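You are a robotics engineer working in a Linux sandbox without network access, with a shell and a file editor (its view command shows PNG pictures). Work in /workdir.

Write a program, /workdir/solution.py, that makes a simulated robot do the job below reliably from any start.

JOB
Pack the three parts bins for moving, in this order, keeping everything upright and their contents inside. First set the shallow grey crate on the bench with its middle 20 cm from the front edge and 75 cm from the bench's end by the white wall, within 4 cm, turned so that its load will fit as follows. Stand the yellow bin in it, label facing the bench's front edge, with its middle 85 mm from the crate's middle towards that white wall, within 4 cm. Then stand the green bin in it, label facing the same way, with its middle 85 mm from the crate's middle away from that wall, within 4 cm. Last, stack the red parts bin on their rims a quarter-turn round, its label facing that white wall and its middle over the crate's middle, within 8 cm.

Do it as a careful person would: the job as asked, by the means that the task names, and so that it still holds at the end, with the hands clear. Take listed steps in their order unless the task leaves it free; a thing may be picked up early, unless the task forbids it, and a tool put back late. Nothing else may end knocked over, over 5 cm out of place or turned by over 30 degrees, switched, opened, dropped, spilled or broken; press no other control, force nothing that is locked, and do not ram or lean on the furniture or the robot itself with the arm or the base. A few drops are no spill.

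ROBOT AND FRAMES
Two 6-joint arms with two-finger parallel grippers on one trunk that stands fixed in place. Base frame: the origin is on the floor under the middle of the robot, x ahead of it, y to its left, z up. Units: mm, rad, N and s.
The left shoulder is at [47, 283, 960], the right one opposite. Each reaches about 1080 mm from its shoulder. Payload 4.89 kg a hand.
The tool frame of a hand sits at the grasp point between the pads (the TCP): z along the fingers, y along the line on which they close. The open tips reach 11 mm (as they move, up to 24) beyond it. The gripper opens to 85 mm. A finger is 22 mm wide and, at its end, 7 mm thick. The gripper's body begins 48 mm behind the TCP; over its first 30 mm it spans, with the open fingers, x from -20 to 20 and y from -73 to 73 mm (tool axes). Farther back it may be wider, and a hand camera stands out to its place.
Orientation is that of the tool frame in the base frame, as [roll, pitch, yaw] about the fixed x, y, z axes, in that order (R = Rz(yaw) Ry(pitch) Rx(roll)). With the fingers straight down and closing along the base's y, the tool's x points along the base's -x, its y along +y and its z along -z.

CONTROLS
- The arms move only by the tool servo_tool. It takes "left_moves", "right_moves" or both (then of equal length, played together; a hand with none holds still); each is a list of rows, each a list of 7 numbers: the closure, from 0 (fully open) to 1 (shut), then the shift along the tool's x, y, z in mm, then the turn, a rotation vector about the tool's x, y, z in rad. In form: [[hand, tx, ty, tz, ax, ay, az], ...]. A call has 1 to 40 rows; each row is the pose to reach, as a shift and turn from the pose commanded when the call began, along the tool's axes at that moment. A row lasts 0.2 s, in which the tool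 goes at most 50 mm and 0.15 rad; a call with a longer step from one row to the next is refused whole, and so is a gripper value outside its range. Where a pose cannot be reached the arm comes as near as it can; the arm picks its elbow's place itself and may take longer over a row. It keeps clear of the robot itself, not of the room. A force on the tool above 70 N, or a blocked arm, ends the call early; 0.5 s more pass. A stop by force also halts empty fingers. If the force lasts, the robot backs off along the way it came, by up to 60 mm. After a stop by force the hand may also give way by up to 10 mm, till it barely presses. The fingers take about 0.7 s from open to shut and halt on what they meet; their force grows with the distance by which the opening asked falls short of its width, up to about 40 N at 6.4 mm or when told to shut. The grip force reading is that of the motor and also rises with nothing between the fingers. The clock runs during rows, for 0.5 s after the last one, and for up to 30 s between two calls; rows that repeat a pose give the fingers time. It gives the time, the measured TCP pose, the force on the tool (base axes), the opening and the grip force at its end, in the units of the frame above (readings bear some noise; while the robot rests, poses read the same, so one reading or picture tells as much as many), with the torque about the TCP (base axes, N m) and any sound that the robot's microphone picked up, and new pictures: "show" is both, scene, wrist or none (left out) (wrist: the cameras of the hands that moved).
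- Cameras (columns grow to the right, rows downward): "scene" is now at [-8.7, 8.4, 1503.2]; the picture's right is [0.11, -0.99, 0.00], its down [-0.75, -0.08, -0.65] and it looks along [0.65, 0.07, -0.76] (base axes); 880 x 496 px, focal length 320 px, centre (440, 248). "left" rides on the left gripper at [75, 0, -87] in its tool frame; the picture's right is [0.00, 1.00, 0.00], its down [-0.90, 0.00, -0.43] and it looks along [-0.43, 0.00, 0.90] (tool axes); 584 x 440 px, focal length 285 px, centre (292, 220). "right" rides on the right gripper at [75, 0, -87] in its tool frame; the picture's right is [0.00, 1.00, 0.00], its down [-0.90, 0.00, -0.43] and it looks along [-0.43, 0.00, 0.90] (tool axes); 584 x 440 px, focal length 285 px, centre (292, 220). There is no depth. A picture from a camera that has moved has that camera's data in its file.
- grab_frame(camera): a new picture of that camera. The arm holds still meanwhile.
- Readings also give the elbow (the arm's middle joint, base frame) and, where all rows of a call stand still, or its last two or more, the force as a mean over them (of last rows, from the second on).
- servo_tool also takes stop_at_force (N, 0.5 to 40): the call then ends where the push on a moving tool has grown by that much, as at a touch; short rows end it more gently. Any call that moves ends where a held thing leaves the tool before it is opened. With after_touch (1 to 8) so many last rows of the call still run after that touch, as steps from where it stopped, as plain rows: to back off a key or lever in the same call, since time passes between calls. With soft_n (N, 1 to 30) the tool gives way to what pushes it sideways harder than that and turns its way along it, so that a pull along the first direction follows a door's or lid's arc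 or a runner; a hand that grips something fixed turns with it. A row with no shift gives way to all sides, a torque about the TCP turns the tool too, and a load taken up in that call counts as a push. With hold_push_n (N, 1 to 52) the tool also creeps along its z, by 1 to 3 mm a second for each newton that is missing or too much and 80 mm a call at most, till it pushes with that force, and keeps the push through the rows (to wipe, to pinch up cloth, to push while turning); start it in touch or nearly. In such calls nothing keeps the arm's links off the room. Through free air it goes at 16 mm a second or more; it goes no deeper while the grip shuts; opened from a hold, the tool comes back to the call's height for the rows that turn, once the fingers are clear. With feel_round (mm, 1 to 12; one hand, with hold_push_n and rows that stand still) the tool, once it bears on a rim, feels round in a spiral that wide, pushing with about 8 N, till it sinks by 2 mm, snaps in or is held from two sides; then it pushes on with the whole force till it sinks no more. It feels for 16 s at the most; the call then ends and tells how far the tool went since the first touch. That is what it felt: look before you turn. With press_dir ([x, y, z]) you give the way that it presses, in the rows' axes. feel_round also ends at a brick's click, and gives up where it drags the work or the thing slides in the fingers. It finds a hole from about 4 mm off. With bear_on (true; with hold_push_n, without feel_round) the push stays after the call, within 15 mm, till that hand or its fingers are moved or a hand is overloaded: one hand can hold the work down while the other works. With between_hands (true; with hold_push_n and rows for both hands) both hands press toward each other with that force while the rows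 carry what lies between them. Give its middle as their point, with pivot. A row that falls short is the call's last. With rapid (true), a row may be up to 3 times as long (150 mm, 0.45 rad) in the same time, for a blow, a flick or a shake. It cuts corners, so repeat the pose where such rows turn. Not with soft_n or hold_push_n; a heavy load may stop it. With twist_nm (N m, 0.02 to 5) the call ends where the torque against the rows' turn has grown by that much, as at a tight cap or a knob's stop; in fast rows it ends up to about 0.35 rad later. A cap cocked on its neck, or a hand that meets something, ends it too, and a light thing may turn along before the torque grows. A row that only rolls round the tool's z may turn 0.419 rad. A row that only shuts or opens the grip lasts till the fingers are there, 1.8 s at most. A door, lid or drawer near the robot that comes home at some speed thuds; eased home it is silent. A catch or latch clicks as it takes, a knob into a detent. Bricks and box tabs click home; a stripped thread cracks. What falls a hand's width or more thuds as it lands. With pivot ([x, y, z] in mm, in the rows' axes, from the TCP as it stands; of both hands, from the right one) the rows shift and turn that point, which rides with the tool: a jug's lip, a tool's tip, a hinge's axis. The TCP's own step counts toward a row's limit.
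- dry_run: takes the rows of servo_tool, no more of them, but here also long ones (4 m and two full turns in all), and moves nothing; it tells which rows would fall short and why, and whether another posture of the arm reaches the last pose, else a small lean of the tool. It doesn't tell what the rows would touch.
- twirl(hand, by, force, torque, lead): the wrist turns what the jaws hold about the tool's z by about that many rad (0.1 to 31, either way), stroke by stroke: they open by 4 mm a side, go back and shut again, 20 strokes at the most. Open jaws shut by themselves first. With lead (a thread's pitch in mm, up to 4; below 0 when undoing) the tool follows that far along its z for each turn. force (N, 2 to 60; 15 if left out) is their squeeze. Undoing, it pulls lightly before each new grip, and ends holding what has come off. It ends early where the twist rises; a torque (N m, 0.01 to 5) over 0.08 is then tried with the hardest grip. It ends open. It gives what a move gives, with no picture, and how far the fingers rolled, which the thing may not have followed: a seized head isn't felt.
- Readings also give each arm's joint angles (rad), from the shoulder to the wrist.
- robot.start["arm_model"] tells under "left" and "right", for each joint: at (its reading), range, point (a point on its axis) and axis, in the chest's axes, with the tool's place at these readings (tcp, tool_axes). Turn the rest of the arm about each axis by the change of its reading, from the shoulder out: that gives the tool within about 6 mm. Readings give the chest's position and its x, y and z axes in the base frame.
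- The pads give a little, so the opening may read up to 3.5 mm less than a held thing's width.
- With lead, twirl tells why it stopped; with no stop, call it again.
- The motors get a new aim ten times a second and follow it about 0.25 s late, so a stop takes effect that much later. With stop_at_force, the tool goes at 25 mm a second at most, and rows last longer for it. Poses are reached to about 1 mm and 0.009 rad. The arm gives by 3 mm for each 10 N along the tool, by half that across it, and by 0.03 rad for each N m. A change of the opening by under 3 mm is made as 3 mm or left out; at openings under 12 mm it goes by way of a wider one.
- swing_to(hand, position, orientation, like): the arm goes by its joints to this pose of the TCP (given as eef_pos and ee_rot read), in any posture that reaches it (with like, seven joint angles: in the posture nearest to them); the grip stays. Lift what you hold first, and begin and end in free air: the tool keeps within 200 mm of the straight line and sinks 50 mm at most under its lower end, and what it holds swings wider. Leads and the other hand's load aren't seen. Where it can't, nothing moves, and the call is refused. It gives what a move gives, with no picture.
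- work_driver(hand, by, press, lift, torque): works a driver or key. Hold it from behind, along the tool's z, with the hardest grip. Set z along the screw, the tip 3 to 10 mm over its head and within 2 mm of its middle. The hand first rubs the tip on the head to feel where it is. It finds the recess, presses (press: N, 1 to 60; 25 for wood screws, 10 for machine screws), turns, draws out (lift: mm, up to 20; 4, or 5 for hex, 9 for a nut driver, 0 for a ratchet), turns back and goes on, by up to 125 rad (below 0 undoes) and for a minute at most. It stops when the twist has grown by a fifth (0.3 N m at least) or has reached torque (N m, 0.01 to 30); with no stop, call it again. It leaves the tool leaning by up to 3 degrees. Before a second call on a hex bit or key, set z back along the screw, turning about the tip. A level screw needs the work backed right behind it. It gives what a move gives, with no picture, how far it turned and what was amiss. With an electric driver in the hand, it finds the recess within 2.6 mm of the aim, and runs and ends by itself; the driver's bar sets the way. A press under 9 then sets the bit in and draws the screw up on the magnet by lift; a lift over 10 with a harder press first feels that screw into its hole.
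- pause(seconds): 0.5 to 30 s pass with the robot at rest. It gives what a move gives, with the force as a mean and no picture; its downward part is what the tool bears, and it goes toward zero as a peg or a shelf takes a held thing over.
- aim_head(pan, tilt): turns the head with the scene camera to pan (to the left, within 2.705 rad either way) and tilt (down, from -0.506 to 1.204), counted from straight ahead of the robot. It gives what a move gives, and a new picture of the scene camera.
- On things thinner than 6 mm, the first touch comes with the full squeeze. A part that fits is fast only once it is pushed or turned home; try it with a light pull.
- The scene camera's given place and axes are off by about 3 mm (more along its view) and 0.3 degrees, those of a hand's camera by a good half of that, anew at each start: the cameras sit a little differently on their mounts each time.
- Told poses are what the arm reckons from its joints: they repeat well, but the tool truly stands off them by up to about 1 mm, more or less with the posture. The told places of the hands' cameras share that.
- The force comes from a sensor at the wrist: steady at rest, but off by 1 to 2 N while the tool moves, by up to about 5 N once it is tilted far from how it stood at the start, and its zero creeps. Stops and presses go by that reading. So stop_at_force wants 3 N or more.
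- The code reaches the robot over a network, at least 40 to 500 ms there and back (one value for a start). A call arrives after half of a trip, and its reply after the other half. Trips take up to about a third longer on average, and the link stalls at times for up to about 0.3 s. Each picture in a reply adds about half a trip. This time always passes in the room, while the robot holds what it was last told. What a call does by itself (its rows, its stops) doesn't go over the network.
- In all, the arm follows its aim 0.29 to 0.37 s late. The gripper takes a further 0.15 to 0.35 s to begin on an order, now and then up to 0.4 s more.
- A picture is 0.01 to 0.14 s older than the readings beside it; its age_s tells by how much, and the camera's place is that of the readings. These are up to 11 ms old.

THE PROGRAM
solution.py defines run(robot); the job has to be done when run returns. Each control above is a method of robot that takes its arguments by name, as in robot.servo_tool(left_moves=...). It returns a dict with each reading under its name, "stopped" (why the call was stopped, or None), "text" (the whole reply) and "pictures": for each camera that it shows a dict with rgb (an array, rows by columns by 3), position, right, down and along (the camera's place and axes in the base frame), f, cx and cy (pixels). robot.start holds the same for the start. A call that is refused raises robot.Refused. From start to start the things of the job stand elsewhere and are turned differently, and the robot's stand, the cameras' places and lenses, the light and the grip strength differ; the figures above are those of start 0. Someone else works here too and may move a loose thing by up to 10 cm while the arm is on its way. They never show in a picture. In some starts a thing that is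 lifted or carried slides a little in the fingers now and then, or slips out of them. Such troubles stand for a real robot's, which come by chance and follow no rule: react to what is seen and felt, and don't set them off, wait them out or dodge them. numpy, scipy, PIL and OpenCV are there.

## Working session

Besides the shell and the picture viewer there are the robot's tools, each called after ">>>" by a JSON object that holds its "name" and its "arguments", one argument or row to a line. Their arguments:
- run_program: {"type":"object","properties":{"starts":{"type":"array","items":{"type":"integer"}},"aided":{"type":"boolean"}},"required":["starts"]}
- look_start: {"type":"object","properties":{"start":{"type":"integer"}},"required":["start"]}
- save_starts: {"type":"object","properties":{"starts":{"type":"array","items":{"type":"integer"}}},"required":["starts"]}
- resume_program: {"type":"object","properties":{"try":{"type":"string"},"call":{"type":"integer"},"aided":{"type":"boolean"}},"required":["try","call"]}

Start 0 reads:
time: 0.0
left_eef_pos: [401.4, 252.3, 1280.8]
left_ee_rot: [3.142, 0.0, 3.141]
left_ft_force: [0.0, 0.0, 0.0]
left_moment: [0.0, 0.0, 0.0]
left_gripper_width: 85.2
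left_gripper_force: 0.1
left_joint angles: [0.096, -0.251, 0.0, 1.426, 1.175, 1.571, 0.096]
left_elbow: [-46.0, 423.0, 1372.2]
right_eef_pos: [381.7, -66.9, 1273.3]
right_ee_rot: [3.138, 0.0, 3.142]
right_ft_force: [0.0, 0.0, 0.0]
right_moment: [0.0, 0.0, 0.0]
right_gripper_width: 85.2
right_gripper_force: 0.1
right_joint angles: [0.546, -0.026, 0.0, 1.258, 1.232, 1.567, 0.546]
right_elbow: [46.0, -419.9, 1385.0]
chest position: [0.1, -0.1, 959.9]
chest axes: [[1.0, -0.0002, 0.0], [0.0002, 1.0, 0.0], [0.0, 0.0, 1.0]]
head pan, tilt: [0.108, 0.859]
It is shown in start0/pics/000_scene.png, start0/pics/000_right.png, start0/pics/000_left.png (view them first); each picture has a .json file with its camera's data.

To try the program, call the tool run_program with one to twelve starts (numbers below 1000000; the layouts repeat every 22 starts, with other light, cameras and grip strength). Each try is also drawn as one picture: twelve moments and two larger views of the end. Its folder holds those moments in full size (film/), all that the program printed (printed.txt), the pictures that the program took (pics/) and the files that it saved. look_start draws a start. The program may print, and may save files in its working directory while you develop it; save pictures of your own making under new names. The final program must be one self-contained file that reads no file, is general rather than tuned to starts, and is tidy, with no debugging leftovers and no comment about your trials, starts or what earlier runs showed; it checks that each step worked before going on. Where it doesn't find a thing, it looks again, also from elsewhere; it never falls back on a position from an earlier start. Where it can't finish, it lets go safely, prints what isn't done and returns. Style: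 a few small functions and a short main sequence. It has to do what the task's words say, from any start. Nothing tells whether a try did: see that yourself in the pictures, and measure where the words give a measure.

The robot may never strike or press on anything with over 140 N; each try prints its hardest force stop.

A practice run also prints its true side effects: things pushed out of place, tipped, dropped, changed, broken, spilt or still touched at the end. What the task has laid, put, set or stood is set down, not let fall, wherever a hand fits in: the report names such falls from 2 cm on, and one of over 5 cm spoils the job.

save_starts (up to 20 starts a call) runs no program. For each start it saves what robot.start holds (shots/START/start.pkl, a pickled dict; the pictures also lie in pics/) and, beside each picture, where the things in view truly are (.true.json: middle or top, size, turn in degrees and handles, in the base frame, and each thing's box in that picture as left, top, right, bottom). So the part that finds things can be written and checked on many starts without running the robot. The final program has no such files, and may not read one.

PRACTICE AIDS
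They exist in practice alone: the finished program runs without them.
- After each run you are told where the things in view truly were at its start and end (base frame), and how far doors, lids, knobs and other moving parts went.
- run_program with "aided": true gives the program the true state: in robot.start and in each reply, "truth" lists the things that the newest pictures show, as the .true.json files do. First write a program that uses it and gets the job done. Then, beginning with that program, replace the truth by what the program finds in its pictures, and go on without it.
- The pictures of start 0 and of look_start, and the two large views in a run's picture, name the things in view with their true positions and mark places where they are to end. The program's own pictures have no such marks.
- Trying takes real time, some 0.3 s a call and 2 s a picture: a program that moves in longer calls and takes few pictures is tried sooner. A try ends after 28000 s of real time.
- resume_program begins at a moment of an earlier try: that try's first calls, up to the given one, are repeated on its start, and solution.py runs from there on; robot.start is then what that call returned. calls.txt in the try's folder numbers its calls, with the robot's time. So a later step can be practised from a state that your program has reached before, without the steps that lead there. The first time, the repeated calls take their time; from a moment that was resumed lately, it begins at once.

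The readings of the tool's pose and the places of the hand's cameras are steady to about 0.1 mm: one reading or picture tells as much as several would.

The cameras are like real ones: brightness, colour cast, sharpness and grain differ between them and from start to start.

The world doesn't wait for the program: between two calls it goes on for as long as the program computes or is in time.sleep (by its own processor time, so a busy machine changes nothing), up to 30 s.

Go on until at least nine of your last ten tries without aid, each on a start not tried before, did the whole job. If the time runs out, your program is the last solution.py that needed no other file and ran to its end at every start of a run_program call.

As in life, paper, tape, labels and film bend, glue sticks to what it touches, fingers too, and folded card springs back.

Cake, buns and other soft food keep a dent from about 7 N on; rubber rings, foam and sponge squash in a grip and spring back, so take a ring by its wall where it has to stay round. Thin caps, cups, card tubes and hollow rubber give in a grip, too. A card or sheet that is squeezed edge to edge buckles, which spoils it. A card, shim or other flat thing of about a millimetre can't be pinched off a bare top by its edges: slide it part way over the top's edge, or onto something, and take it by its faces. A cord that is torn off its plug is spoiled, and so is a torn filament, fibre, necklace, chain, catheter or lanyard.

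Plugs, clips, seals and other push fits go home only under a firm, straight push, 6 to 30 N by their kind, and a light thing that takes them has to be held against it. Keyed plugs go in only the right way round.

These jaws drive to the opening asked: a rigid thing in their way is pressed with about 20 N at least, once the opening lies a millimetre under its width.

```bash
cd /workdir; ls -laR . | head -50; for f in start0/pics/*.json; do echo $f; cat $f; echo; done
```

```text
.:
total 16
drwxr-xr-x  4 agent agent 4096 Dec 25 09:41 .
drwxr-xr-x 22 root  root  4096 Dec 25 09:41 ..
drwxr-xr-x  2 agent agent 4096 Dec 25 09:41 pics
drwxr-xr-x  3 agent agent 4096 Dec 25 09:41 start0

./pics:
total 8
drwxr-xr-x 2 agent agent 4096 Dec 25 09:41 .
drwxr-xr-x 4 agent agent 4096 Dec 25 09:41 ..

./start0:
total 12
drwxr-xr-x 3 agent agent 4096 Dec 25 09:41 .
drwxr-xr-x 4 agent agent 4096 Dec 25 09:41 ..
drwxr-xr-x 2 agent agent 4096 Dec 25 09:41 pics

./start0/pics:
total 1412
drwxr-xr-x 2 agent agent   4096 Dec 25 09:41 .
drwxr-xr-x 3 agent agent   4096 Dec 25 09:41 ..
-rw-r--r-- 1 agent agent    191 Jan  1  1970 000_left.json
-rw-r--r-- 1 agent agent 368439 Jan  1  1970 000_left.png
-rw-r--r-- 1 agent agent    192 Jan  1  1970 000_right.json
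-rw-r--r-- 1 agent agent 377703 Jan  1  1970 000_right.png
-rw-r--r-- 1 agent agent    193 Jan  1  1970 000_scene.json
-rw-r--r-- 1 agent agent 675036 Jan  1  1970 000_scene.png
start0/pics/000_left.json
{"position": [326.9, 252.8, 1368.0], "right": [0.0005, 1.0, -0.0006], "down": [0.9028, -0.0002, 0.43], "along": [0.43, -0.0007, -0.9028], "f": 285.2, "cx": 292.0, "cy": 220.0, "age_s": 0.038}
start0/pics/000_right.json
{"position": [306.2, -67.0, 1360.1], "right": [0.001, 1.0, 0.0029], "down": [0.9032, -0.0021, 0.4293], "along": [0.4293, 0.0021, -0.9032], "f": 285.2, "cx": 292.0, "cy": 220.0, "age_s": 0.033}
start0/pics/000_scene.json
{"position": [-8.7, 8.4, 1503.2], "right": [0.1077, -0.9942, 0.0], "down": [-0.7524, -0.0815, -0.6537], "along": [0.6499, 0.0704, -0.7568], "f": 320.5, "cx": 440.0, "cy": 248.0, "age_s": 0.046}
```

View /workdir/start0/pics/000_scene.png

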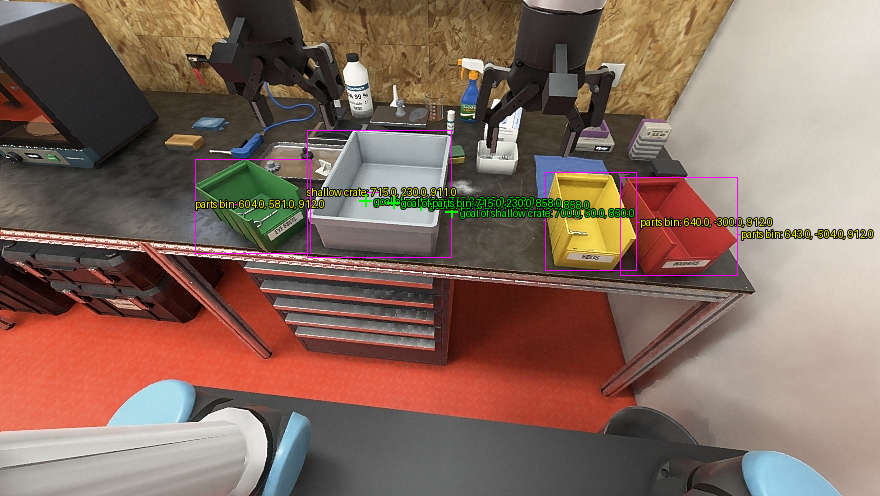

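View /workdir/start0/pics/000_right.png

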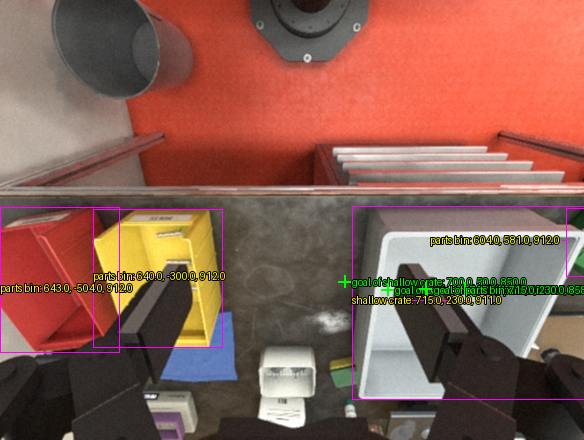

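View /workdir/start0/pics/000_left.png

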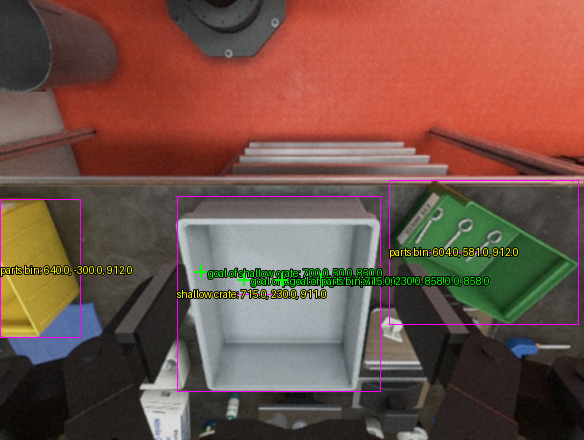

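>>> {"name": "save_starts", "arguments": {
  "starts": [0,1,2,3,4,5,6,7,8,9,10,11,12,13,14,15,16,17,18,19]
}}

```text
shots/0: start.pkl, pics/000_scene.true.json, pics/000_right.true.json, pics/000_left.true.json
shots/1: start.pkl, pics/000_scene.true.json, pics/000_right.true.json, pics/000_left.true.json
shots/2: start.pkl, pics/000_scene.true.json, pics/000_right.true.json, pics/000_left.true.json
shots/3: start.pkl, pics/000_scene.true.json, pics/000_right.true.json, pics/000_left.true.json
shots/4: start.pkl, pics/000_scene.true.json, pics/000_right.true.json, pics/000_left.true.json
shots/5: start.pkl, pics/000_scene.true.json, pics/000_right.true.json, pics/000_left.true.json
shots/6: start.pkl, pics/000_scene.true.json, pics/000_right.true.json, pics/000_left.true.json
shots/7: start.pkl, pics/000_scene.true.json, pics/000_right.true.json, pics/000_left.true.json
shots/8: start.pkl, pics/000_scene.true.json, pics/000_right.true.json, pics/000_left.true.json
shots/9: start.pkl, pics/000_scene.true.json, pics/000_right.true.json, pics/000_left.true.json
shots/10: start.pkl, pics/000_scene.true.json, pics/000_right.true.json, pics/000_left.true.json
shots/11: start.pkl, pics/000_scene.true.json, pics/000_right.true.json, pics/000_left.true.json
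shots/12: start.pkl, pics/000_scene.true.json, pics/000_right.true.json, pics/000_left.true.json
shots/13: start.pkl, pics/000_scene.true.json, pics/000_right.true.json, pics/000_left.true.json
shots/14: start.pkl, pics/000_scene.true.json, pics/000_right.true.json, pics/000_left.true.json
shots/15: start.pkl, pics/000_scene.true.json, pics/000_right.true.json, pics/000_left.true.json
shots/16: start.pkl, pics/000_scene.true.json, pics/000_right.true.json, pics/000_left.true.json
shots/17: start.pkl, pics/000_scene.true.json, pics/000_right.true.json, pics/000_left.true.json
shots/18: start.pkl, pics/000_scene.true.json, pics/000_right.true.json, pics/000_left.true.json
shots/19: start.pkl, pics/000_scene.true.json, pics/000_right.true.json, pics/000_left.true.json
```

>>> {"name": "save_starts", "arguments": {
  "starts": [20,21,22,23,24,25,26,27,28,29,30,31,32,33,34,35,36,37,38,39]
}}

```text
shots/20: start.pkl, pics/000_scene.true.json, pics/000_right.true.json, pics/000_left.true.json
shots/21: start.pkl, pics/000_scene.true.json, pics/000_right.true.json, pics/000_left.true.json
shots/22: start.pkl, pics/000_scene.true.json, pics/000_right.true.json, pics/000_left.true.json
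shots/23: start.pkl, pics/000_scene.true.json, pics/000_right.true.json, pics/000_left.true.json
shots/24: start.pkl, pics/000_scene.true.json, pics/000_right.true.json, pics/000_left.true.json
shots/25: start.pkl, pics/000_scene.true.json, pics/000_right.true.json, pics/000_left.true.json
shots/26: start.pkl, pics/000_scene.true.json, pics/000_right.true.json, pics/000_left.true.json
shots/27: start.pkl, pics/000_scene.true.json, pics/000_right.true.json, pics/000_left.true.json
shots/28: start.pkl, pics/000_scene.true.json, pics/000_right.true.json, pics/000_left.true.json
shots/29: start.pkl, pics/000_scene.true.json, pics/000_right.true.json, pics/000_left.true.json
shots/30: start.pkl, pics/000_scene.true.json, pics/000_right.true.json, pics/000_left.true.json
shots/31: start.pkl, pics/000_scene.true.json, pics/000_right.true.json, pics/000_left.true.json
shots/32: start.pkl, pics/000_scene.true.json, pics/000_right.true.json, pics/000_left.true.json
shots/33: start.pkl, pics/000_scene.true.json, pics/000_right.true.json, pics/000_left.true.json
shots/34: start.pkl, pics/000_scene.true.json, pics/000_right.true.json, pics/000_left.true.json
shots/35: start.pkl, pics/000_scene.true.json, pics/000_right.true.json, pics/000_left.true.json
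shots/36: start.pkl, pics/000_scene.true.json, pics/000_right.true.json, pics/000_left.true.json
shots/37: start.pkl, pics/000_scene.true.json, pics/000_right.true.json, pics/000_left.true.json
shots/38: start.pkl, pics/000_scene.true.json, pics/000_right.true.json, pics/000_left.true.json
shots/39: start.pkl, pics/000_scene.true.json, pics/000_right.true.json, pics/000_left.true.json
```

```bash
cd /workdir; ls shots/0 shots/0/pics; cat shots/0/pics/000_scene.true.json; echo; python3 -c "
import pickle
d=pickle.load(open('shots/0/start.pkl','rb'))
for k,v in d.items():
    if k=='pictures':
        for c,p in v.items(): print(c,{a:(b if a!='rgb' else b.shape) for a,b in p.items()})
    else: print(k,':',v)
"; nproc; free -g; python3 -V; pip list 2>/dev/null
```

```text
shots/0:
pics
start.pkl

shots/0/pics:
000_left.json
000_left.png
000_left.true.json
000_right.json
000_right.png
000_right.true.json
000_scene.json
000_scene.png
000_scene.true.json
{"time_s": 0.0, "things": [{"name": "shallow crate", "centre": [715.0, 230.0, 911.0], "size": [314.0, 404.0, 122.0], "yaw": -90.0, "tilt": 0, "foot_top_z": [850.0, 972.0], "box": [307, 130, 451, 257]}, {"name": "finishing end", "top": [800.0, 100.0, 850.0], "size": [1540.0, 560.0], "yaw": -90.0}, {"name": "parts bin", "centre": [640.0, -300.0, 912.0], "size": [150.0, 235.0, 125.0], "yaw": -90.0, "tilt": 0, "foot_top_z": [850.0, 975.0], "handles": [[525.0, -300.0, 915.0]], "box": [545, 172, 636, 270]}, {"name": "parts bin", "centre": [604.0, 581.0, 912.0], "size": [150.0, 235.0, 125.0], "yaw": -28.0, "tilt": 0, "foot_top_z": [850.0, 975.0], "handles": [[550.0, 480.0, 915.0]], "box": [195, 159, 310, 253]}, {"name": "parts bin", "centre": [643.0, -504.0, 912.0], "size": [150.0, 235.0, 125.0], "yaw": -81.0, "tilt": 0, "foot_top_z":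 [850.0, 975.0], "handles": [[530.0, -521.0, 915.0]], "box": [620, 177, 737, 275]}]}
stopped : None
text : time: 0.0
left_eef_pos: [401.4, 252.3, 1280.8]
left_ee_rot: [3.142, 0.0, 3.141]
left_ft_force: [0.0, 0.0, 0.0]
left_moment: [0.0, 0.0, 0.0]
left_gripper_width: 85.2
left_gripper_force: 0.1
left_joint angles: [0.096, -0.251, 0.0, 1.426, 1.175, 1.571, 0.096]
left_elbow: [-46.0, 423.0, 1372.2]
right_eef_pos: [381.7, -66.9, 1273.3]
right_ee_rot: [3.138, 0.0, 3.142]
right_ft_force: [0.0, 0.0, 0.0]
right_moment: [0.0, 0.0, 0.0]
right_gripper_width: 85.2
right_gripper_force: 0.1
right_joint angles: [0.546, -0.026, 0.0, 1.258, 1.232, 1.567, 0.546]
right_elbow: [46.0, -419.9, 1385.0]
chest position: [0.1, -0.1, 959.9]
chest axes: [[1.0, -0.0002, 0.0], [0.0002, 1.0, 0.0], [0.0, 0.0, 1.0]]
head pan, tilt: [0.108, 0.859]
time : 0.0
left_eef_pos : [401.4, 252.3, 1280.8]
left_ee_rot : [3.142, 0.0, 3.141]
left_ft_force : [0.0, 0.0, 0.0]
left_moment : [0.0, 0.0, 0.0]
left_gripper_width : 85.2
left_gripper_force : 0.1
left_joint angles : [0.096, -0.251, 0.0, 1.426, 1.175, 1.571, 0.096]
left_elbow : [-46.0, 423.0, 1372.2]
right_eef_pos : [381.7, -66.9, 1273.3]
right_ee_rot : [3.138, 0.0, 3.142]
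right_ft_force : [0.0, 0.0, 0.0]
right_moment : [0.0, 0.0, 0.0]
right_gripper_width : 85.2
right_gripper_force : 0.1
right_joint angles : [0.546, -0.026, 0.0, 1.258, 1.232, 1.567, 0.546]
right_elbow : [46.0, -419.9, 1385.0]
chest position : [0.1, -0.1, 959.9]
chest axes : [[1.0, -0.0002, 0.0], [0.0002, 1.0, 0.0], [0.0, 0.0, 1.0]]
head pan, tilt : [0.108, 0.859]
scene {'position': array([  -8.7,    8.4, 1503.2]), 'right': array([ 0.1077, -0.9942,  0.    ]), 'down': array([-0.7524, -0.0815, -0.6537]), 'along': array([ 0.6499,  0.0704, -0.7568]), 'f': 320.5, 'cx': 440.0, 'cy': 248.0, 'age_s': 0.046, 'rgb': (496, 880, 3)}
right {'position': array([ 306.2,  -67. , 1360.1]), 'right': array([0.001 , 1.    , 0.0029]), 'down': array([ 0.9032, -0.0021,  0.4293]), 'along': array([ 0.4293,  0.0021, -0.9032]), 'f': 285.2, 'cx': 292.0, 'cy': 220.0, 'age_s': 0.033, 'rgb': (440, 584, 3)}
left {'position': array([ 326.9,  252.8, 1368. ]), 'right': array([ 5.e-04,  1.e+00, -6.e-04]), 'down': array([ 9.028e-01, -2.000e-04,  4.300e-01]), 'along': array([ 4.300e-01, -7.000e-04, -9.028e-01]), 'f': 285.2, 'cx': 292.0, 'cy': 220.0, 'age_s': 0.038, 'rgb': (440, 584, 3)}
arm_model : {'left': {'at': [0.09617, -0.25133, 0.0, 1.42611, 1.17478, 1.57062, 0.09617], 'range': [[-2.96706, 2.96706], [-1.65806, 1.95477], [0.0, 0.0], [0.03491, 2.86234], [-1.15192, 4.76475], [-2.96706, 2.96706], [-3.05433, 3.05433]], 'point': [[60.0, 420.0, 0.0], [46.8, 282.6, 0.0], [46.8, 282.6, 0.0], [-45.9, 423.2, 411.6], [314.1, 388.5, 562.9], [301.9, 262.1, 562.9], [401.5, 252.4, 462.9]], 'axis': [[0.0, 0.0, -1.0], [0.096, 0.9954, 0.0], [0.0, 0.0, 0.0], [0.096, 0.9954, 0.0], [-0.096, -0.9954, 0.0], [0.9954, -0.096, 0.0], [0.0, 0.0002, 1.0]], 'slides': [False, False, False, False, False, False, False], 'tcp': [401.5, 252.4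, 320.8], 'tool_axes': [[-1.0, 0.0, 0.0], [0.0, 1.0, -0.0002], [0.0, -0.0002, -1.0]]}, 'right': {'at': [0.54611, -0.02705, 0.0, 1.25873, 1.23273, 1.56765, 0.54629], 'range': [[-2.96706, 2.96706], [-1.65806, 1.95477], [0.0, 0.0], [0.03491, 2.86234], [-1.15192, 4.76475], [-2.96706, 2.96706], [-3.05433, 3.05433]], 'point': [[60.0, -420.0, 0.0], [-11.7, -302.1, 0.0], [-11.7, -302.1, 0.0], [46.6, -420.0, 424.8], [362.5, -228.0, 555.2], [296.5, -119.5, 555.2], [381.9, -67.2, 455.3]], 'axis': [[0.0, 0.0, 1.0], [-0.5193, 0.8546, 0.0], [0.0, 0.0, 0.0], [-0.5193, 0.8546, 0.0], [0.5193, -0.8546, 0.0], [-0.8546, -0.5193, -0.0009], [-0.0009, 0.0031, -1.0]], 'slides': [False, False, False, False, False, False, False], 'tcp': [381.8, -66.8, 313.3], 'tool_axes': [[-1.0, 0.0002, 0.0009], [0.0002, 1.0, 0.0031], [-0.0009, 0.0031, -1.0]]}}
2
               total        used        free      shared  buff/cache   available
Mem:               3           0           3           0           0           3
Swap:              0           0           0
Python 3.13.15
```

```bash
cd /workdir; python3 -c "
import json,pickle
for s in range(40):
    t=json.load(open(f'shots/{s}/pics/000_scene.true.json'))
    d=pickle.load(open(f'shots/{s}/start.pkl','rb'))
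    print(s,'L',d['left_eef_pos'],'R',d['right_eef_pos'],d['head pan, tilt'],d['chest position'],d['pictures']['scene']['f'])
    for th in t['things']:
        print('    ',th['name'],th.get('centre',th.get('top')),th['size'],th['yaw'],th.get('handles'))
"; python3 -c "import numpy,scipy,cv2,PIL;print(numpy.__version__,scipy.__version__,cv2.__version__,PIL.__version__)"
```

```text
0 L [401.4, 252.3, 1280.8] R [381.7, -66.9, 1273.3] [0.108, 0.859] [0.1, -0.1, 959.9] 320.5
     shallow crate [715.0, 230.0, 911.0] [314.0, 404.0, 122.0] -90.0 None
     finishing end [800.0, 100.0, 850.0] [1540.0, 560.0] -90.0 None
     parts bin [640.0, -300.0, 912.0] [150.0, 235.0, 125.0] -90.0 [[525.0, -300.0, 915.0]]
     parts bin [604.0, 581.0, 912.0] [150.0, 235.0, 125.0] -28.0 [[550.0, 480.0, 915.0]]
     parts bin [643.0, -504.0, 912.0] [150.0, 235.0, 125.0] -81.0 [[530.0, -521.0, 915.0]]
1 L [353.8, 160.1, 1302.9] R [448.6, -153.7, 1229.1] [-0.122, 0.75] [-0.1, -0.2, 960.2] 401.0
     shallow crate [765.0, 180.0, 911.0] [314.0, 404.0, 122.0] -90.0 None
     finishing end [850.0, 50.0, 850.0] [1540.0, 560.0] -90.0 None
     parts bin [665.0, -330.0, 912.0] [150.0, 235.0, 125.0] 107.0 [[775.0, -297.0, 915.0]]
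     parts bin [693.0, 439.0, 912.0] [150.0, 235.0, 125.0] 91.0 [[808.0, 441.0, 915.0]]
     parts bin [712.0, -609.0, 912.0] [150.0, 235.0, 125.0] -19.0 [[675.0, -717.0, 915.0]]
2 L [494.7, 263.5, 1210.5] R [377.9, -84.5, 1246.2] [0.058, 0.801] [-0.2, 0.1, 959.8] 390.2
     shallow crate [765.0, 230.0, 911.0] [314.0, 404.0, 122.0] -90.0 None
     finishing end [850.0, 100.0, 850.0] [1540.0, 560.0] -90.0 None
     parts bin [690.0, -300.0, 912.0] [150.0, 235.0, 125.0] -90.0 [[575.0, -300.0, 915.0]]
     parts bin [680.0, 679.0, 912.0] [150.0, 235.0, 125.0] -76.0 [[569.0, 650.0, 915.0]]
     parts bin [711.0, -519.0, 912.0] [150.0, 235.0, 125.0] 168.0 [[734.0, -407.0, 915.0]]
3 L [486.8, 276.4, 1240.3] R [446.2, -160.0, 1253.0] [0.068, 0.646] [0.1, 0.1, 959.9] 392.7
     shallow crate [715.0, 230.0, 911.0] [314.0, 404.0, 122.0] -90.0 None
     finishing end [800.0, 100.0, 850.0] [1540.0, 560.0] -90.0 None
     parts bin [640.0, -300.0, 912.0] [150.0, 235.0, 125.0] -90.0 [[525.0, -300.0, 915.0]]
     parts bin [617.0, 604.0, 912.0] [150.0, 235.0, 125.0] 60.0 [[717.0, 547.0, 915.0]]
     parts bin [637.0, -476.0, 912.0] [150.0, 235.0, 125.0] -83.0 [[523.0, -490.0, 915.0]]
     bolt [574.0, -308.0, 863.0] [58.0, 20.0, 17.0] -82.0 None
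4 L [416.4, 227.1, 1260.3] R [370.0, -117.1, 1286.6] [-0.134, 0.843] [-0.1, 0.0, 959.9] 335.7
     shallow crate [715.0, 180.0, 911.0] [314.0, 404.0, 122.0] -90.0 None
     finishing end [800.0, 50.0, 850.0] [1540.0, 560.0] -90.0 None
     parts bin [640.0, -350.0, 912.0] [150.0, 235.0, 125.0] -90.0 [[525.0, -350.0, 915.0]]
     parts bin [683.0, 472.0, 912.0] [150.0, 235.0, 125.0] -3.0 [[676.0, 358.0, 915.0]]
     parts bin [608.0, -607.0, 912.0] [150.0, 235.0, 125.0] 80.0 [[721.0, -627.0, 915.0]]
5 L [495.8, 261.6, 1224.5] R [452.0, -142.5, 1242.9] [-0.03, 0.642] [0.1, 0.0, 960.1] 391.7
     shallow crate [765.0, 230.0, 911.0] [314.0, 404.0, 122.0] -90.0 None
     finishing end [850.0, 100.0, 850.0] [1540.0, 560.0] -90.0 None
     parts bin [671.0, -281.0, 912.0] [150.0, 235.0, 125.0] -91.0 [[556.0, -278.0, 915.0]]
     parts bin [671.0, 575.0, 912.0] [150.0, 235.0, 125.0] -72.0 [[562.0, 540.0, 915.0]]
     parts bin [663.0, -576.0, 912.0] [150.0, 235.0, 125.0] 142.0 [[733.0, -486.0, 915.0]]
     bolt [605.0, -288.0, 863.0] [58.0, 20.0, 17.0] -83.0 None
6 L [409.1, 239.8, 1286.9] R [383.2, -63.0, 1231.3] [0.037, 0.881] [-0.0, -0.1, 960.1] 345.7
     shallow crate [665.0, 230.0, 911.0] [314.0, 404.0, 122.0] -90.0 None
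     finishing end [750.0, 100.0, 850.0] [1540.0, 560.0] -90.0 None
     parts bin [590.0, -300.0, 912.0] [150.0, 235.0, 125.0] -90.0 [[475.0, -300.0, 915.0]]
     parts bin [625.0, 666.0, 912.0] [150.0, 235.0, 125.0] -11.0 [[603.0, 554.0, 915.0]]
     parts bin [548.0, -569.0, 912.0] [150.0, 235.0, 125.0] 60.0 [[648.0, -626.0, 915.0]]
7 L [341.0, 184.6, 1295.2] R [378.3, -87.4, 1250.8] [0.017, 0.817] [-0.1, -0.0, 959.9] 349.4
     shallow crate [665.0, 230.0, 911.0] [314.0, 404.0, 122.0] -90.0 None
     finishing end [750.0, 100.0, 850.0] [1540.0, 560.0] -90.0 None
     parts bin [590.0, -300.0, 912.0] [150.0, 235.0, 125.0] -90.0 [[475.0, -300.0, 915.0]]
     parts bin [566.0, 624.0, 912.0] [150.0, 235.0, 125.0] -67.0 [[461.0, 579.0, 915.0]]
     parts bin [540.0, -547.0, 912.0] [150.0, 235.0, 125.0] 6.0 [[551.0, -661.0, 915.0]]
8 L [402.7, 250.6, 1284.8] R [514.3, -222.7, 1200.3] [0.007, 0.885] [0.0, 0.0, 960.0] 351.3
     shallow crate [665.0, 180.0, 911.0] [314.0, 404.0, 122.0] -90.0 None
     finishing end [750.0, 50.0, 850.0] [1540.0, 560.0] -90.0 None
     parts bin [590.0, -350.0, 912.0] [150.0, 235.0, 125.0] -90.0 [[475.0, -350.0, 915.0]]
     parts bin [567.0, 579.0, 912.0] [150.0, 235.0, 125.0] -123.0 [[472.0, 642.0, 915.0]]
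     parts bin [548.0, -575.0, 912.0] [150.0, 235.0, 125.0] -42.0 [[471.0, -660.0, 915.0]]
     bolt [524.0, -358.0, 863.0] [58.0, 20.0, 17.0] -82.0 None
     bolt [590.0, -350.0, 863.0] [58.0, 20.0, 17.0] -90.0 None
     bolt [656.0, -342.0, 863.0] [58.0, 20.0, 17.0] -98.0 None
9 L [484.2, 281.3, 1194.9] R [366.2, -126.9, 1294.2] [-0.01, 0.663] [-0.0, -0.0, 959.9] 399.8
     shallow crate [765.0, 180.0, 911.0] [314.0, 404.0, 122.0] -90.0 None
     finishing end [850.0, 50.0, 850.0] [1540.0, 560.0] -90.0 None
     parts bin [690.0, -350.0, 912.0] [150.0, 235.0, 125.0] -90.0 [[575.0, -350.0, 915.0]]
     parts bin [710.0, 498.0, 912.0] [150.0, 235.0, 125.0] 169.0 [[731.0, 610.0, 915.0]]
     parts bin [677.0, -562.0, 912.0] [150.0, 235.0, 125.0] -94.0 [[563.0, -554.0, 915.0]]
10 L [510.5, 231.6, 1224.1] R [436.0, -185.8, 1256.2] [-0.058, 0.632] [-0.0, 0.1, 960.0] 342.9
     shallow crate [715.0, 180.0, 911.0] [314.0, 404.0, 122.0] -90.0 None
     finishing end [800.0, 50.0, 850.0] [1540.0, 560.0] -90.0 None
     parts bin [606.0, -350.0, 912.0] [150.0, 235.0, 125.0] -126.0 [[513.0, -284.0, 915.0]]
     parts bin [587.0, 488.0, 912.0] [150.0, 235.0, 125.0] -87.0 [[473.0, 482.0, 915.0]]
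     parts bin [618.0, -576.0, 912.0] [150.0, 235.0, 125.0] 88.0 [[732.0, -580.0, 915.0]]
     bolt [548.0, -318.0, 863.0] [58.0, 20.0, 17.0] -118.0 None
     eye bolt [522.0, 476.0, 858.0] [85.0, 32.0, 8.0] -79.0 None
11 L [400.0, 254.8, 1299.3] R [370.7, -114.0, 1245.2] [-0.061, 0.801] [0.0, -0.0, 960.1] 332.0
     shallow crate [715.0, 230.0, 911.0] [314.0, 404.0, 122.0] -90.0 None
     finishing end [800.0, 100.0, 850.0] [1540.0, 560.0] -90.0 None
     parts bin [640.0, -300.0, 912.0] [150.0, 235.0, 125.0] -90.0 [[526.0, -300.0, 915.0]]
     parts bin [632.0, 568.0, 912.0] [150.0, 235.0, 125.0] -2.0 [[628.0, 454.0, 915.0]]
     parts bin [610.0, -541.0, 912.0] [150.0, 235.0, 125.0] -45.0 [[529.0, -622.0, 915.0]]
12 L [411.8, 235.3, 1268.4] R [444.5, -163.8, 1255.2] [-0.009, 0.846] [0.1, 0.0, 959.9] 357.0
     shallow crate [765.0, 180.0, 911.0] [314.0, 404.0, 122.0] -90.0 None
     finishing end [850.0, 50.0, 850.0] [1540.0, 560.0] -90.0 None
     parts bin [664.0, -341.0, 912.0] [150.0, 235.0, 125.0] 72.0 [[773.0, -377.0, 915.0]]
     parts bin [646.0, 580.0, 912.0] [150.0, 235.0, 125.0] -106.0 [[536.0, 611.0, 915.0]]
     parts bin [639.0, -603.0, 912.0] [150.0, 235.0, 125.0] 14.0 [[667.0, -714.0, 915.0]]
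13 L [421.4, 218.1, 1260.0] R [378.9, -83.7, 1230.7] [0.017, 0.728] [-0.1, 0.1, 960.2] 302.3
     shallow crate [765.0, 230.0, 911.0] [314.0, 404.0, 122.0] -90.0 None
     finishing end [850.0, 100.0, 850.0] [1540.0, 560.0] -90.0 None
     parts bin [662.0, -288.0, 912.0] [150.0, 235.0, 125.0] -91.0 [[547.0, -285.0, 915.0]]
     parts bin [651.0, 614.0, 912.0] [150.0, 235.0, 125.0] 121.0 [[750.0, 672.0, 915.0]]
     parts bin [672.0, -522.0, 912.0] [150.0, 235.0, 125.0] -66.0 [[568.0, -570.0, 915.0]]
14 L [482.9, 283.8, 1219.2] R [379.1, -82.5, 1223.7] [0.117, 0.922] [0.0, -0.1, 960.0] 353.2
     shallow crate [665.0, 230.0, 911.0] [314.0, 404.0, 122.0] -90.0 None
     finishing end [750.0, 100.0, 850.0] [1540.0, 560.0] -90.0 None
     parts bin [590.0, -300.0, 912.0] [150.0, 235.0, 125.0] -90.0 [[475.0, -300.0, 915.0]]
     parts bin [548.0, 668.0, 912.0] [150.0, 235.0, 125.0] 120.0 [[647.0, 725.0, 915.0]]
     parts bin [542.0, -483.0, 912.0] [150.0, 235.0, 125.0] 93.0 [[656.0, -476.0, 915.0]]
     bolt [524.0, -308.0, 863.0] [58.0, 20.0, 17.0] -82.0 None
15 L [469.1, 307.3, 1246.6] R [377.7, -87.8, 1238.8] [-0.014, 0.73] [-0.2, 0.1, 960.0] 369.8
     shallow crate [715.0, 230.0, 911.0] [314.0, 404.0, 122.0] -90.0 None
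     finishing end [800.0, 100.0, 850.0] [1540.0, 560.0] -90.0 None
     parts bin [640.0, -300.0, 912.0] [150.0, 235.0, 125.0] -90.0 [[526.0, -300.0, 915.0]]
     parts bin [616.0, 576.0, 912.0] [150.0, 235.0, 125.0] -80.0 [[503.0, 556.0, 915.0]]
     parts bin [602.0, -581.0, 912.0] [150.0, 235.0, 125.0] -36.0 [[534.0, -673.0, 915.0]]
16 L [569.4, 422.3, 1198.3] R [380.3, -75.3, 1263.0] [0.126, 0.663] [-0.2, -0.2, 960.1] 371.2
     shallow crate [665.0, 280.0, 911.0] [314.0, 404.0, 122.0] -90.0 None
     finishing end [750.0, 150.0, 850.0] [1540.0, 560.0] -90.0 None
     parts bin [559.0, -303.0, 912.0] [150.0, 235.0, 125.0] 94.0 [[673.0, -294.0, 915.0]]
     parts bin [563.0, 693.0, 912.0] [150.0, 235.0, 125.0] 65.0 [[667.0, 644.0, 915.0]]
     parts bin [618.0, -521.0, 912.0] [150.0, 235.0, 125.0] -87.0 [[504.0, -526.0, 915.0]]
     eye bolt [626.0, 672.0, 858.0] [85.0, 32.0, 8.0] 73.0 None
     resin bracket [795.0, 540.0, 870.0] [50.0, 34.0, 32.0] -114.0 None
     eye bolt [563.0, 693.0, 858.0] [85.0, 32.0, 8.0] 65.0 None
     eye bolt [500.0, 714.0, 858.0] [85.0, 32.0, 8.0] 57.0 None
17 L [485.6, 279.2, 1219.5] R [377.6, -90.7, 1294.8] [-0.024, 0.824] [-0.0, 0.1, 960.0] 377.9
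     shallow crate [715.0, 230.0, 911.0] [314.0, 404.0, 122.0] -90.0 None
     finishing end [800.0, 100.0, 850.0] [1540.0, 560.0] -90.0 None
     parts bin [640.0, -300.0, 912.0] [150.0, 235.0, 125.0] -90.0 [[526.0, -300.0, 915.0]]
     parts bin [618.0, 560.0, 912.0] [150.0, 235.0, 125.0] -120.0 [[519.0, 618.0, 915.0]]
     parts bin [595.0, -588.0, 912.0] [150.0, 235.0, 125.0] 41.0 [[670.0, -675.0, 915.0]]
18 L [479.3, 290.6, 1254.1] R [372.3, -109.5, 1272.8] [-0.023, 0.639] [0.1, 0.2, 960.1] 411.0
     shallow crate [715.0, 230.0, 911.0] [314.0, 404.0, 122.0] -90.0 None
     finishing end [800.0, 100.0, 850.0] [1540.0, 560.0] -90.0 None
     parts bin [640.0, -300.0, 912.0] [150.0, 235.0, 125.0] -90.0 [[525.0, -300.0, 915.0]]
     parts bin [641.0, 538.0, 912.0] [150.0, 235.0, 125.0] -86.0 [[527.0, 530.0, 915.0]]
     parts bin [636.0, -573.0, 912.0] [150.0, 235.0, 125.0] 175.0 [[645.0, -459.0, 915.0]]
19 L [491.7, 268.2, 1236.6] R [375.8, -96.2, 1271.8] [0.068, 0.836] [-0.0, 0.1, 959.9] 371.2
     shallow crate [715.0, 230.0, 911.0] [314.0, 404.0, 122.0] -90.0 None
     finishing end [800.0, 100.0, 850.0] [1540.0, 560.0] -90.0 None
     parts bin [640.0, -300.0, 912.0] [150.0, 235.0, 125.0] -90.0 [[526.0, -300.0, 915.0]]
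     parts bin [617.0, 687.0, 912.0] [150.0, 235.0, 125.0] 67.0 [[723.0, 643.0, 915.0]]
     parts bin [632.0, -521.0, 912.0] [150.0, 235.0, 125.0] 14.0 [[659.0, -632.0, 915.0]]
20 L [338.8, 189.9, 1294.4] R [438.3, -183.2, 1245.7] [-0.026, 0.712] [-0.1, -0.0, 959.9] 339.0
     shallow crate [765.0, 180.0, 911.0] [314.0, 404.0, 122.0] -90.0 None
     finishing end [850.0, 50.0, 850.0] [1540.0, 560.0] -90.0 None
     parts bin [690.0, -350.0, 912.0] [150.0, 235.0, 125.0] -90.0 [[576.0, -350.0, 915.0]]
     parts bin [683.0, 625.0, 912.0] [150.0, 235.0, 125.0] 18.0 [[719.0, 516.0, 915.0]]
     parts bin [662.0, -611.0, 912.0] [150.0, 235.0, 125.0] 116.0 [[765.0, -560.0, 915.0]]
21 L [390.4, 269.6, 1291.4] R [377.4, -88.2, 1231.2] [0.03, 0.859] [-0.1, -0.0, 959.9] 327.0
     shallow crate [715.0, 230.0, 911.0] [314.0, 404.0, 122.0] -90.0 None
     finishing end [800.0, 100.0, 850.0] [1540.0, 560.0] -90.0 None
     parts bin [640.0, -300.0, 912.0] [150.0, 235.0, 125.0] -90.0 [[525.0, -300.0, 915.0]]
     parts bin [628.0, 643.0, 912.0] [150.0, 235.0, 125.0] -92.0 [[514.0, 647.0, 915.0]]
     parts bin [600.0, -573.0, 912.0] [150.0, 235.0, 125.0] -64.0 [[497.0, -623.0, 915.0]]
22 L [506.3, 239.8, 1221.1] R [465.6, -90.0, 1198.5] [0.072, 0.686] [-0.0, -0.1, 960.1] 332.9
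     shallow crate [715.0, 230.0, 911.0] [314.0, 404.0, 122.0] -90.0 None
     finishing end [800.0, 100.0, 850.0] [1540.0, 560.0] -90.0 None
     parts bin [640.0, -300.0, 912.0] [150.0, 235.0, 125.0] -90.0 [[525.0, -300.0, 915.0]]
     parts bin [604.0, 581.0, 912.0] [150.0, 235.0, 125.0] -28.0 [[550.0, 480.0, 915.0]]
     parts bin [643.0, -504.0, 912.0] [150.0, 235.0, 125.0] -81.0 [[530.0, -521.0, 915.0]]
     bolt [574.0, -308.0, 863.0] [58.0, 20.0, 17.0] -82.0 None
     bolt [640.0, -300.0, 863.0] [58.0, 20.0, 17.0] -90.0 None
23 L [484.5, 281.7, 1248.7] R [456.0, -129.7, 1206.9] [-0.07, 0.63] [0.0, 0.1, 960.1] 397.7
     shallow crate [765.0, 180.0, 911.0] [314.0, 404.0, 122.0] -90.0 None
     finishing end [850.0, 50.0, 850.0] [1540.0, 560.0] -90.0 None
     parts bin [665.0, -330.0, 912.0] [150.0, 235.0, 125.0] 107.0 [[775.0, -297.0, 915.0]]
     parts bin [693.0, 439.0, 912.0] [150.0, 235.0, 125.0] 91.0 [[807.0, 441.0, 915.0]]
     parts bin [712.0, -609.0, 912.0] [150.0, 235.0, 125.0] -19.0 [[675.0, -717.0, 915.0]]
     bolt [604.0, -356.0, 863.0] [58.0, 20.0, 17.0] 99.0 None
24 L [455.9, 325.7, 1201.2] R [373.4, -105.9, 1296.5] [0.086, 0.538] [-0.1, -0.1, 960.1] 381.5
     shallow crate [765.0, 230.0, 911.0] [314.0, 404.0, 122.0] -90.0 None
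     finishing end [850.0, 100.0, 850.0] [1540.0, 560.0] -90.0 None
     parts bin [690.0, -300.0, 912.0] [150.0, 235.0, 125.0] -90.0 [[575.0, -300.0, 915.0]]
     parts bin [680.0, 679.0, 912.0] [150.0, 235.0, 125.0] -76.0 [[569.0, 650.0, 915.0]]
     parts bin [711.0, -519.0, 912.0] [150.0, 235.0, 125.0] 168.0 [[734.0, -407.0, 915.0]]
25 L [451.7, 332.0, 1194.7] R [383.3, -62.0, 1281.1] [0.054, 0.674] [0.1, 0.1, 960.0] 355.0
     shallow crate [715.0, 230.0, 911.0] [314.0, 404.0, 122.0] -90.0 None
     parts bin [640.0, -300.0, 912.0] [150.0, 235.0, 125.0] -90.0 [[525.0, -300.0, 915.0]]
     parts bin [617.0, 604.0, 912.0] [150.0, 235.0, 125.0] 60.0 [[717.0, 547.0, 915.0]]
     parts bin [637.0, -476.0, 912.0] [150.0, 235.0, 125.0] -83.0 [[523.0, -490.0, 915.0]]
26 L [527.6, 189.7, 1199.7] R [373.1, -108.5, 1265.1] [-0.105, 0.583] [-0.1, -0.0, 960.2] 333.2
     shallow crate [715.0, 180.0, 911.0] [314.0, 404.0, 122.0] -90.0 None
     finishing end [800.0, 50.0, 850.0] [1540.0, 560.0] -90.0 None
     parts bin [640.0, -350.0, 912.0] [150.0, 235.0, 125.0] -90.0 [[526.0, -350.0, 915.0]]
     parts bin [683.0, 472.0, 912.0] [150.0, 235.0, 125.0] -3.0 [[676.0, 358.0, 915.0]]
     parts bin [608.0, -607.0, 912.0] [150.0, 235.0, 125.0] 80.0 [[721.0, -627.0, 915.0]]
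     eye bolt [687.0, 406.0, 858.0] [85.0, 32.0, 8.0] 5.0 None
27 L [505.8, 241.5, 1201.5] R [379.9, -79.2, 1237.4] [0.005, 0.571] [0.1, 0.0, 959.9] 375.1
     shallow crate [765.0, 230.0, 911.0] [314.0, 404.0, 122.0] -90.0 None
     finishing end [850.0, 100.0, 850.0] [1540.0, 560.0] -90.0 None
     parts bin [671.0, -281.0, 912.0] [150.0, 235.0, 125.0] -91.0 [[557.0, -278.0, 915.0]]
     parts bin [671.0, 575.0, 912.0] [150.0, 235.0, 125.0] -72.0 [[562.0, 540.0, 915.0]]
     parts bin [663.0, -576.0, 912.0] [150.0, 235.0, 125.0] 142.0 [[733.0, -486.0, 915.0]]
28 L [449.7, 334.6, 1193.5] R [373.2, -107.2, 1243.0] [0.021, 0.934] [-0.0, 0.0, 960.0] 319.2
     shallow crate [665.0, 230.0, 911.0] [314.0, 404.0, 122.0] -90.0 None
     parts bin [590.0, -300.0, 912.0] [150.0, 235.0, 125.0] -90.0 [[475.0, -300.0, 915.0]]
     parts bin [625.0, 666.0, 912.0] [150.0, 235.0, 125.0] -11.0 [[603.0, 554.0, 915.0]]
     parts bin [548.0, -569.0, 912.0] [150.0, 235.0, 125.0] 60.0 [[648.0, -626.0, 915.0]]
29 L [473.1, 301.1, 1207.4] R [457.9, -124.9, 1200.9] [0.065, 0.805] [0.2, -0.1, 960.0] 351.9
     shallow crate [665.0, 230.0, 911.0] [314.0, 404.0, 122.0] -90.0 None
     parts bin [590.0, -300.0, 912.0] [150.0, 235.0, 125.0] -90.0 [[476.0, -300.0, 915.0]]
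     parts bin [566.0, 624.0, 912.0] [150.0, 235.0, 125.0] -67.0 [[461.0, 579.0, 915.0]]
     parts bin [540.0, -547.0, 912.0] [150.0, 235.0, 125.0] 6.0 [[551.0, -661.0, 915.0]]
     bolt [524.0, -308.0, 863.0] [58.0, 20.0, 17.0] -82.0 None
     bolt [590.0, -300.0, 863.0] [58.0, 20.0, 17.0] -90.0 None
     bolt [656.0, -292.0, 863.0] [58.0, 20.0, 17.0] -98.0 None
30 L [404.3, 248.2, 1293.1] R [367.8, -123.5, 1302.1] [-0.021, 0.62] [0.1, -0.3, 959.9] 340.4
     shallow crate [665.0, 180.0, 911.0] [314.0, 404.0, 122.0] -90.0 None
     finishing end [750.0, 50.0, 850.0] [1540.0, 560.0] -90.0 None
     parts bin [590.0, -350.0, 912.0] [150.0, 235.0, 125.0] -90.0 [[475.0, -350.0, 915.0]]
     parts bin [567.0, 579.0, 912.0] [150.0, 235.0, 125.0] -123.0 [[472.0, 642.0, 915.0]]
     parts bin [548.0, -575.0, 912.0] [150.0, 235.0, 125.0] -42.0 [[471.0, -660.0, 915.0]]
31 L [339.5, 188.4, 1292.2] R [370.5, -116.1, 1254.8] [-0.051, 0.71] [0.0, 0.1, 959.9] 383.0
     shallow crate [765.0, 180.0, 911.0] [314.0, 404.0, 122.0] -90.0 None
     finishing end [850.0, 50.0, 850.0] [1540.0, 560.0] -90.0 None
     parts bin [690.0, -350.0, 912.0] [150.0, 235.0, 125.0] -90.0 [[576.0, -350.0, 915.0]]
     parts bin [710.0, 498.0, 912.0] [150.0, 235.0, 125.0] 169.0 [[731.0, 611.0, 915.0]]
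     parts bin [677.0, -562.0, 912.0] [150.0, 235.0, 125.0] -94.0 [[563.0, -554.0, 915.0]]
32 L [511.5, 229.5, 1212.5] R [442.6, -169.6, 1255.9] [0.056, 0.881] [-0.1, 0.1, 959.9] 306.0
     shallow crate [715.0, 180.0, 911.0] [314.0, 404.0, 122.0] -90.0 None
     finishing end [800.0, 50.0, 850.0] [1540.0, 560.0] -90.0 None
     parts bin [606.0, -350.0, 912.0] [150.0, 235.0, 125.0] -126.0 [[513.0, -284.0, 915.0]]
     parts bin [587.0, 488.0, 912.0] [150.0, 235.0, 125.0] -87.0 [[473.0, 482.0, 915.0]]
     parts bin [618.0, -576.0, 912.0] [150.0, 235.0, 125.0] 88.0 [[732.0, -580.0, 915.0]]
     bolt [548.0, -318.0, 863.0] [58.0, 20.0, 17.0] -118.0 None
     eye bolt [522.0, 476.0, 858.0] [85.0, 32.0, 8.0] -79.0 None
33 L [484.6, 282.0, 1229.0] R [456.4, -129.2, 1198.8] [-0.038, 0.813] [0.1, -0.0, 960.0] 393.8
     shallow crate [715.0, 230.0, 911.0] [314.0, 404.0, 122.0] -90.0 None
     finishing end [800.0, 100.0, 850.0] [1540.0, 560.0] -90.0 None
     parts bin [640.0, -300.0, 912.0] [150.0, 235.0, 125.0] -90.0 [[526.0, -300.0, 915.0]]
     parts bin [632.0, 568.0, 912.0] [150.0, 235.0, 125.0] -2.0 [[628.0, 454.0, 915.0]]
     parts bin [610.0, -541.0, 912.0] [150.0, 235.0, 125.0] -45.0 [[529.0, -622.0, 915.0]]
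     bolt [574.0, -308.0, 863.0] [58.0, 20.0, 17.0] -82.0 None
     bolt [640.0, -300.0, 863.0] [58.0, 20.0, 17.0] -90.0 None
     bolt [706.0, -292.0, 863.0] [58.0, 20.0, 17.0] -98.0 None
34 L [356.1, 153.7, 1270.5] R [460.9, -114.4, 1222.8] [-0.044, 0.588] [0.1, 0.0, 960.0] 306.7
     shallow crate [765.0, 180.0, 911.0] [314.0, 404.0, 122.0] -90.0 None
     finishing end [850.0, 50.0, 850.0] [1540.0, 560.0] -90.0 None
     parts bin [664.0, -341.0, 912.0] [150.0, 235.0, 125.0] 72.0 [[773.0, -377.0, 915.0]]
     parts bin [646.0, 580.0, 912.0] [150.0, 235.0, 125.0] -106.0 [[536.0, 611.0, 915.0]]
     parts bin [639.0, -603.0, 912.0] [150.0, 235.0, 125.0] 14.0 [[667.0, -714.0, 915.0]]
35 L [479.5, 291.0, 1208.4] R [464.0, -97.2, 1207.1] [0.04, 0.654] [0.1, -0.1, 959.9] 385.2
     shallow crate [765.0, 230.0, 911.0] [314.0, 404.0, 122.0] -90.0 None
     finishing end [850.0, 100.0, 850.0] [1540.0, 560.0] -90.0 None
     parts bin [662.0, -288.0, 912.0] [150.0, 235.0, 125.0] -91.0 [[547.0, -285.0, 915.0]]
     parts bin [651.0, 614.0, 912.0] [150.0, 235.0, 125.0] 121.0 [[750.0, 672.0, 915.0]]
     parts bin [672.0, -522.0, 912.0] [150.0, 235.0, 125.0] -66.0 [[568.0, -570.0, 915.0]]
     bolt [596.0, -295.0, 863.0] [58.0, 20.0, 17.0] -83.0 None
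     bolt [662.0, -288.0, 863.0] [58.0, 20.0, 17.0] -91.0 None
36 L [468.8, 307.2, 1250.8] R [370.2, -117.9, 1299.2] [0.084, 0.59] [0.0, -0.0, 960.1] 302.5
     shallow crate [665.0, 230.0, 911.0] [314.0, 404.0, 122.0] -90.0 None
     finishing end [750.0, 100.0, 850.0] [1540.0, 560.0] -90.0 None
     parts bin [590.0, -300.0, 912.0] [150.0, 235.0, 125.0] -90.0 [[475.0, -300.0, 915.0]]
     parts bin [548.0, 668.0, 912.0] [150.0, 235.0, 125.0] 120.0 [[647.0, 725.0, 915.0]]
     parts bin [542.0, -483.0, 912.0] [150.0, 235.0, 125.0] 93.0 [[656.0, -476.0, 915.0]]
37 L [467.9, 308.5, 1223.4] R [379.1, -83.1, 1293.7] [-0.016, 0.852] [0.1, 0.1, 960.0] 348.0
     shallow crate [715.0, 230.0, 911.0] [314.0, 404.0, 122.0] -90.0 None
     finishing end [800.0, 100.0, 850.0] [1540.0, 560.0] -90.0 None
     parts bin [640.0, -300.0, 912.0] [150.0, 235.0, 125.0] -90.0 [[525.0, -300.0, 915.0]]
     parts bin [616.0, 576.0, 912.0] [150.0, 235.0, 125.0] -80.0 [[503.0, 556.0, 915.0]]
     parts bin [602.0, -581.0, 912.0] [150.0, 235.0, 125.0] -36.0 [[534.0, -674.0, 915.0]]
38 L [368.1, 298.8, 1301.1] R [471.5, -51.7, 1173.2] [0.12, 0.724] [-0.1, 0.0, 959.9] 376.4
     shallow crate [665.0, 280.0, 911.0] [314.0, 404.0, 122.0] -90.0 None
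     finishing end [750.0, 150.0, 850.0] [1540.0, 560.0] -90.0 None
     parts bin [559.0, -303.0, 912.0] [150.0, 235.0, 125.0] 94.0 [[673.0, -294.0, 915.0]]
     parts bin [563.0, 693.0, 912.0] [150.0, 235.0, 125.0] 65.0 [[667.0, 644.0, 915.0]]
     parts bin [618.0, -521.0, 912.0] [150.0, 235.0, 125.0] -87.0 [[504.0, -526.0, 915.0]]
     bolt [494.0, -316.0, 863.0] [58.0, 20.0, 17.0] 86.0 None
     bolt [559.0, -303.0, 863.0] [58.0, 20.0, 17.0] 94.0 None
     bolt [624.0, -290.0, 863.0] [58.0, 20.0, 17.0] 102.0 None
39 L [471.3, 304.0, 1262.9] R [372.5, -108.9, 1273.4] [-0.061, 0.906] [-0.0, 0.0, 960.0] 308.9
     shallow crate [715.0, 230.0, 911.0] [314.0, 404.0, 122.0] -90.0 None
     finishing end [800.0, 100.0, 850.0] [1540.0, 560.0] -90.0 None
     parts bin [640.0, -300.0, 912.0] [150.0, 235.0, 125.0] -90.0 [[525.0, -300.0, 915.0]]
     parts bin [618.0, 560.0, 912.0] [150.0, 235.0, 125.0] -120.0 [[519.0, 617.0, 915.0]]
     parts bin [595.0, -588.0, 912.0] [150.0, 235.0, 125.0] 41.0 [[670.0, -675.0, 915.0]]
2.3.5 1.16.1 4.12.0 12.3.0
```

```bash
cd /workdir; mkdir -p view; python3 -c "
import pickle,numpy as np,cv2
ims=[]
for s in range(22):
    d=pickle.load(open(f'shots/{s}/start.pkl','rb'))
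    im=d['pictures']['scene']['rgb'][40:320].copy()
    cv2.putText(im,str(s),(10,30),0,1,(255,255,0),2)
    ims.append(im)
ims+= [ims[0]*0]*2
for k in range(3):
    g=np.vstack([np.hstack(ims[k*8+2*i:k*8+2*i+2]) for i in range(4)])
    cv2.imwrite(f'view/grid{k}.png',g[...,::-1])
"
```

```text
(no output)
```

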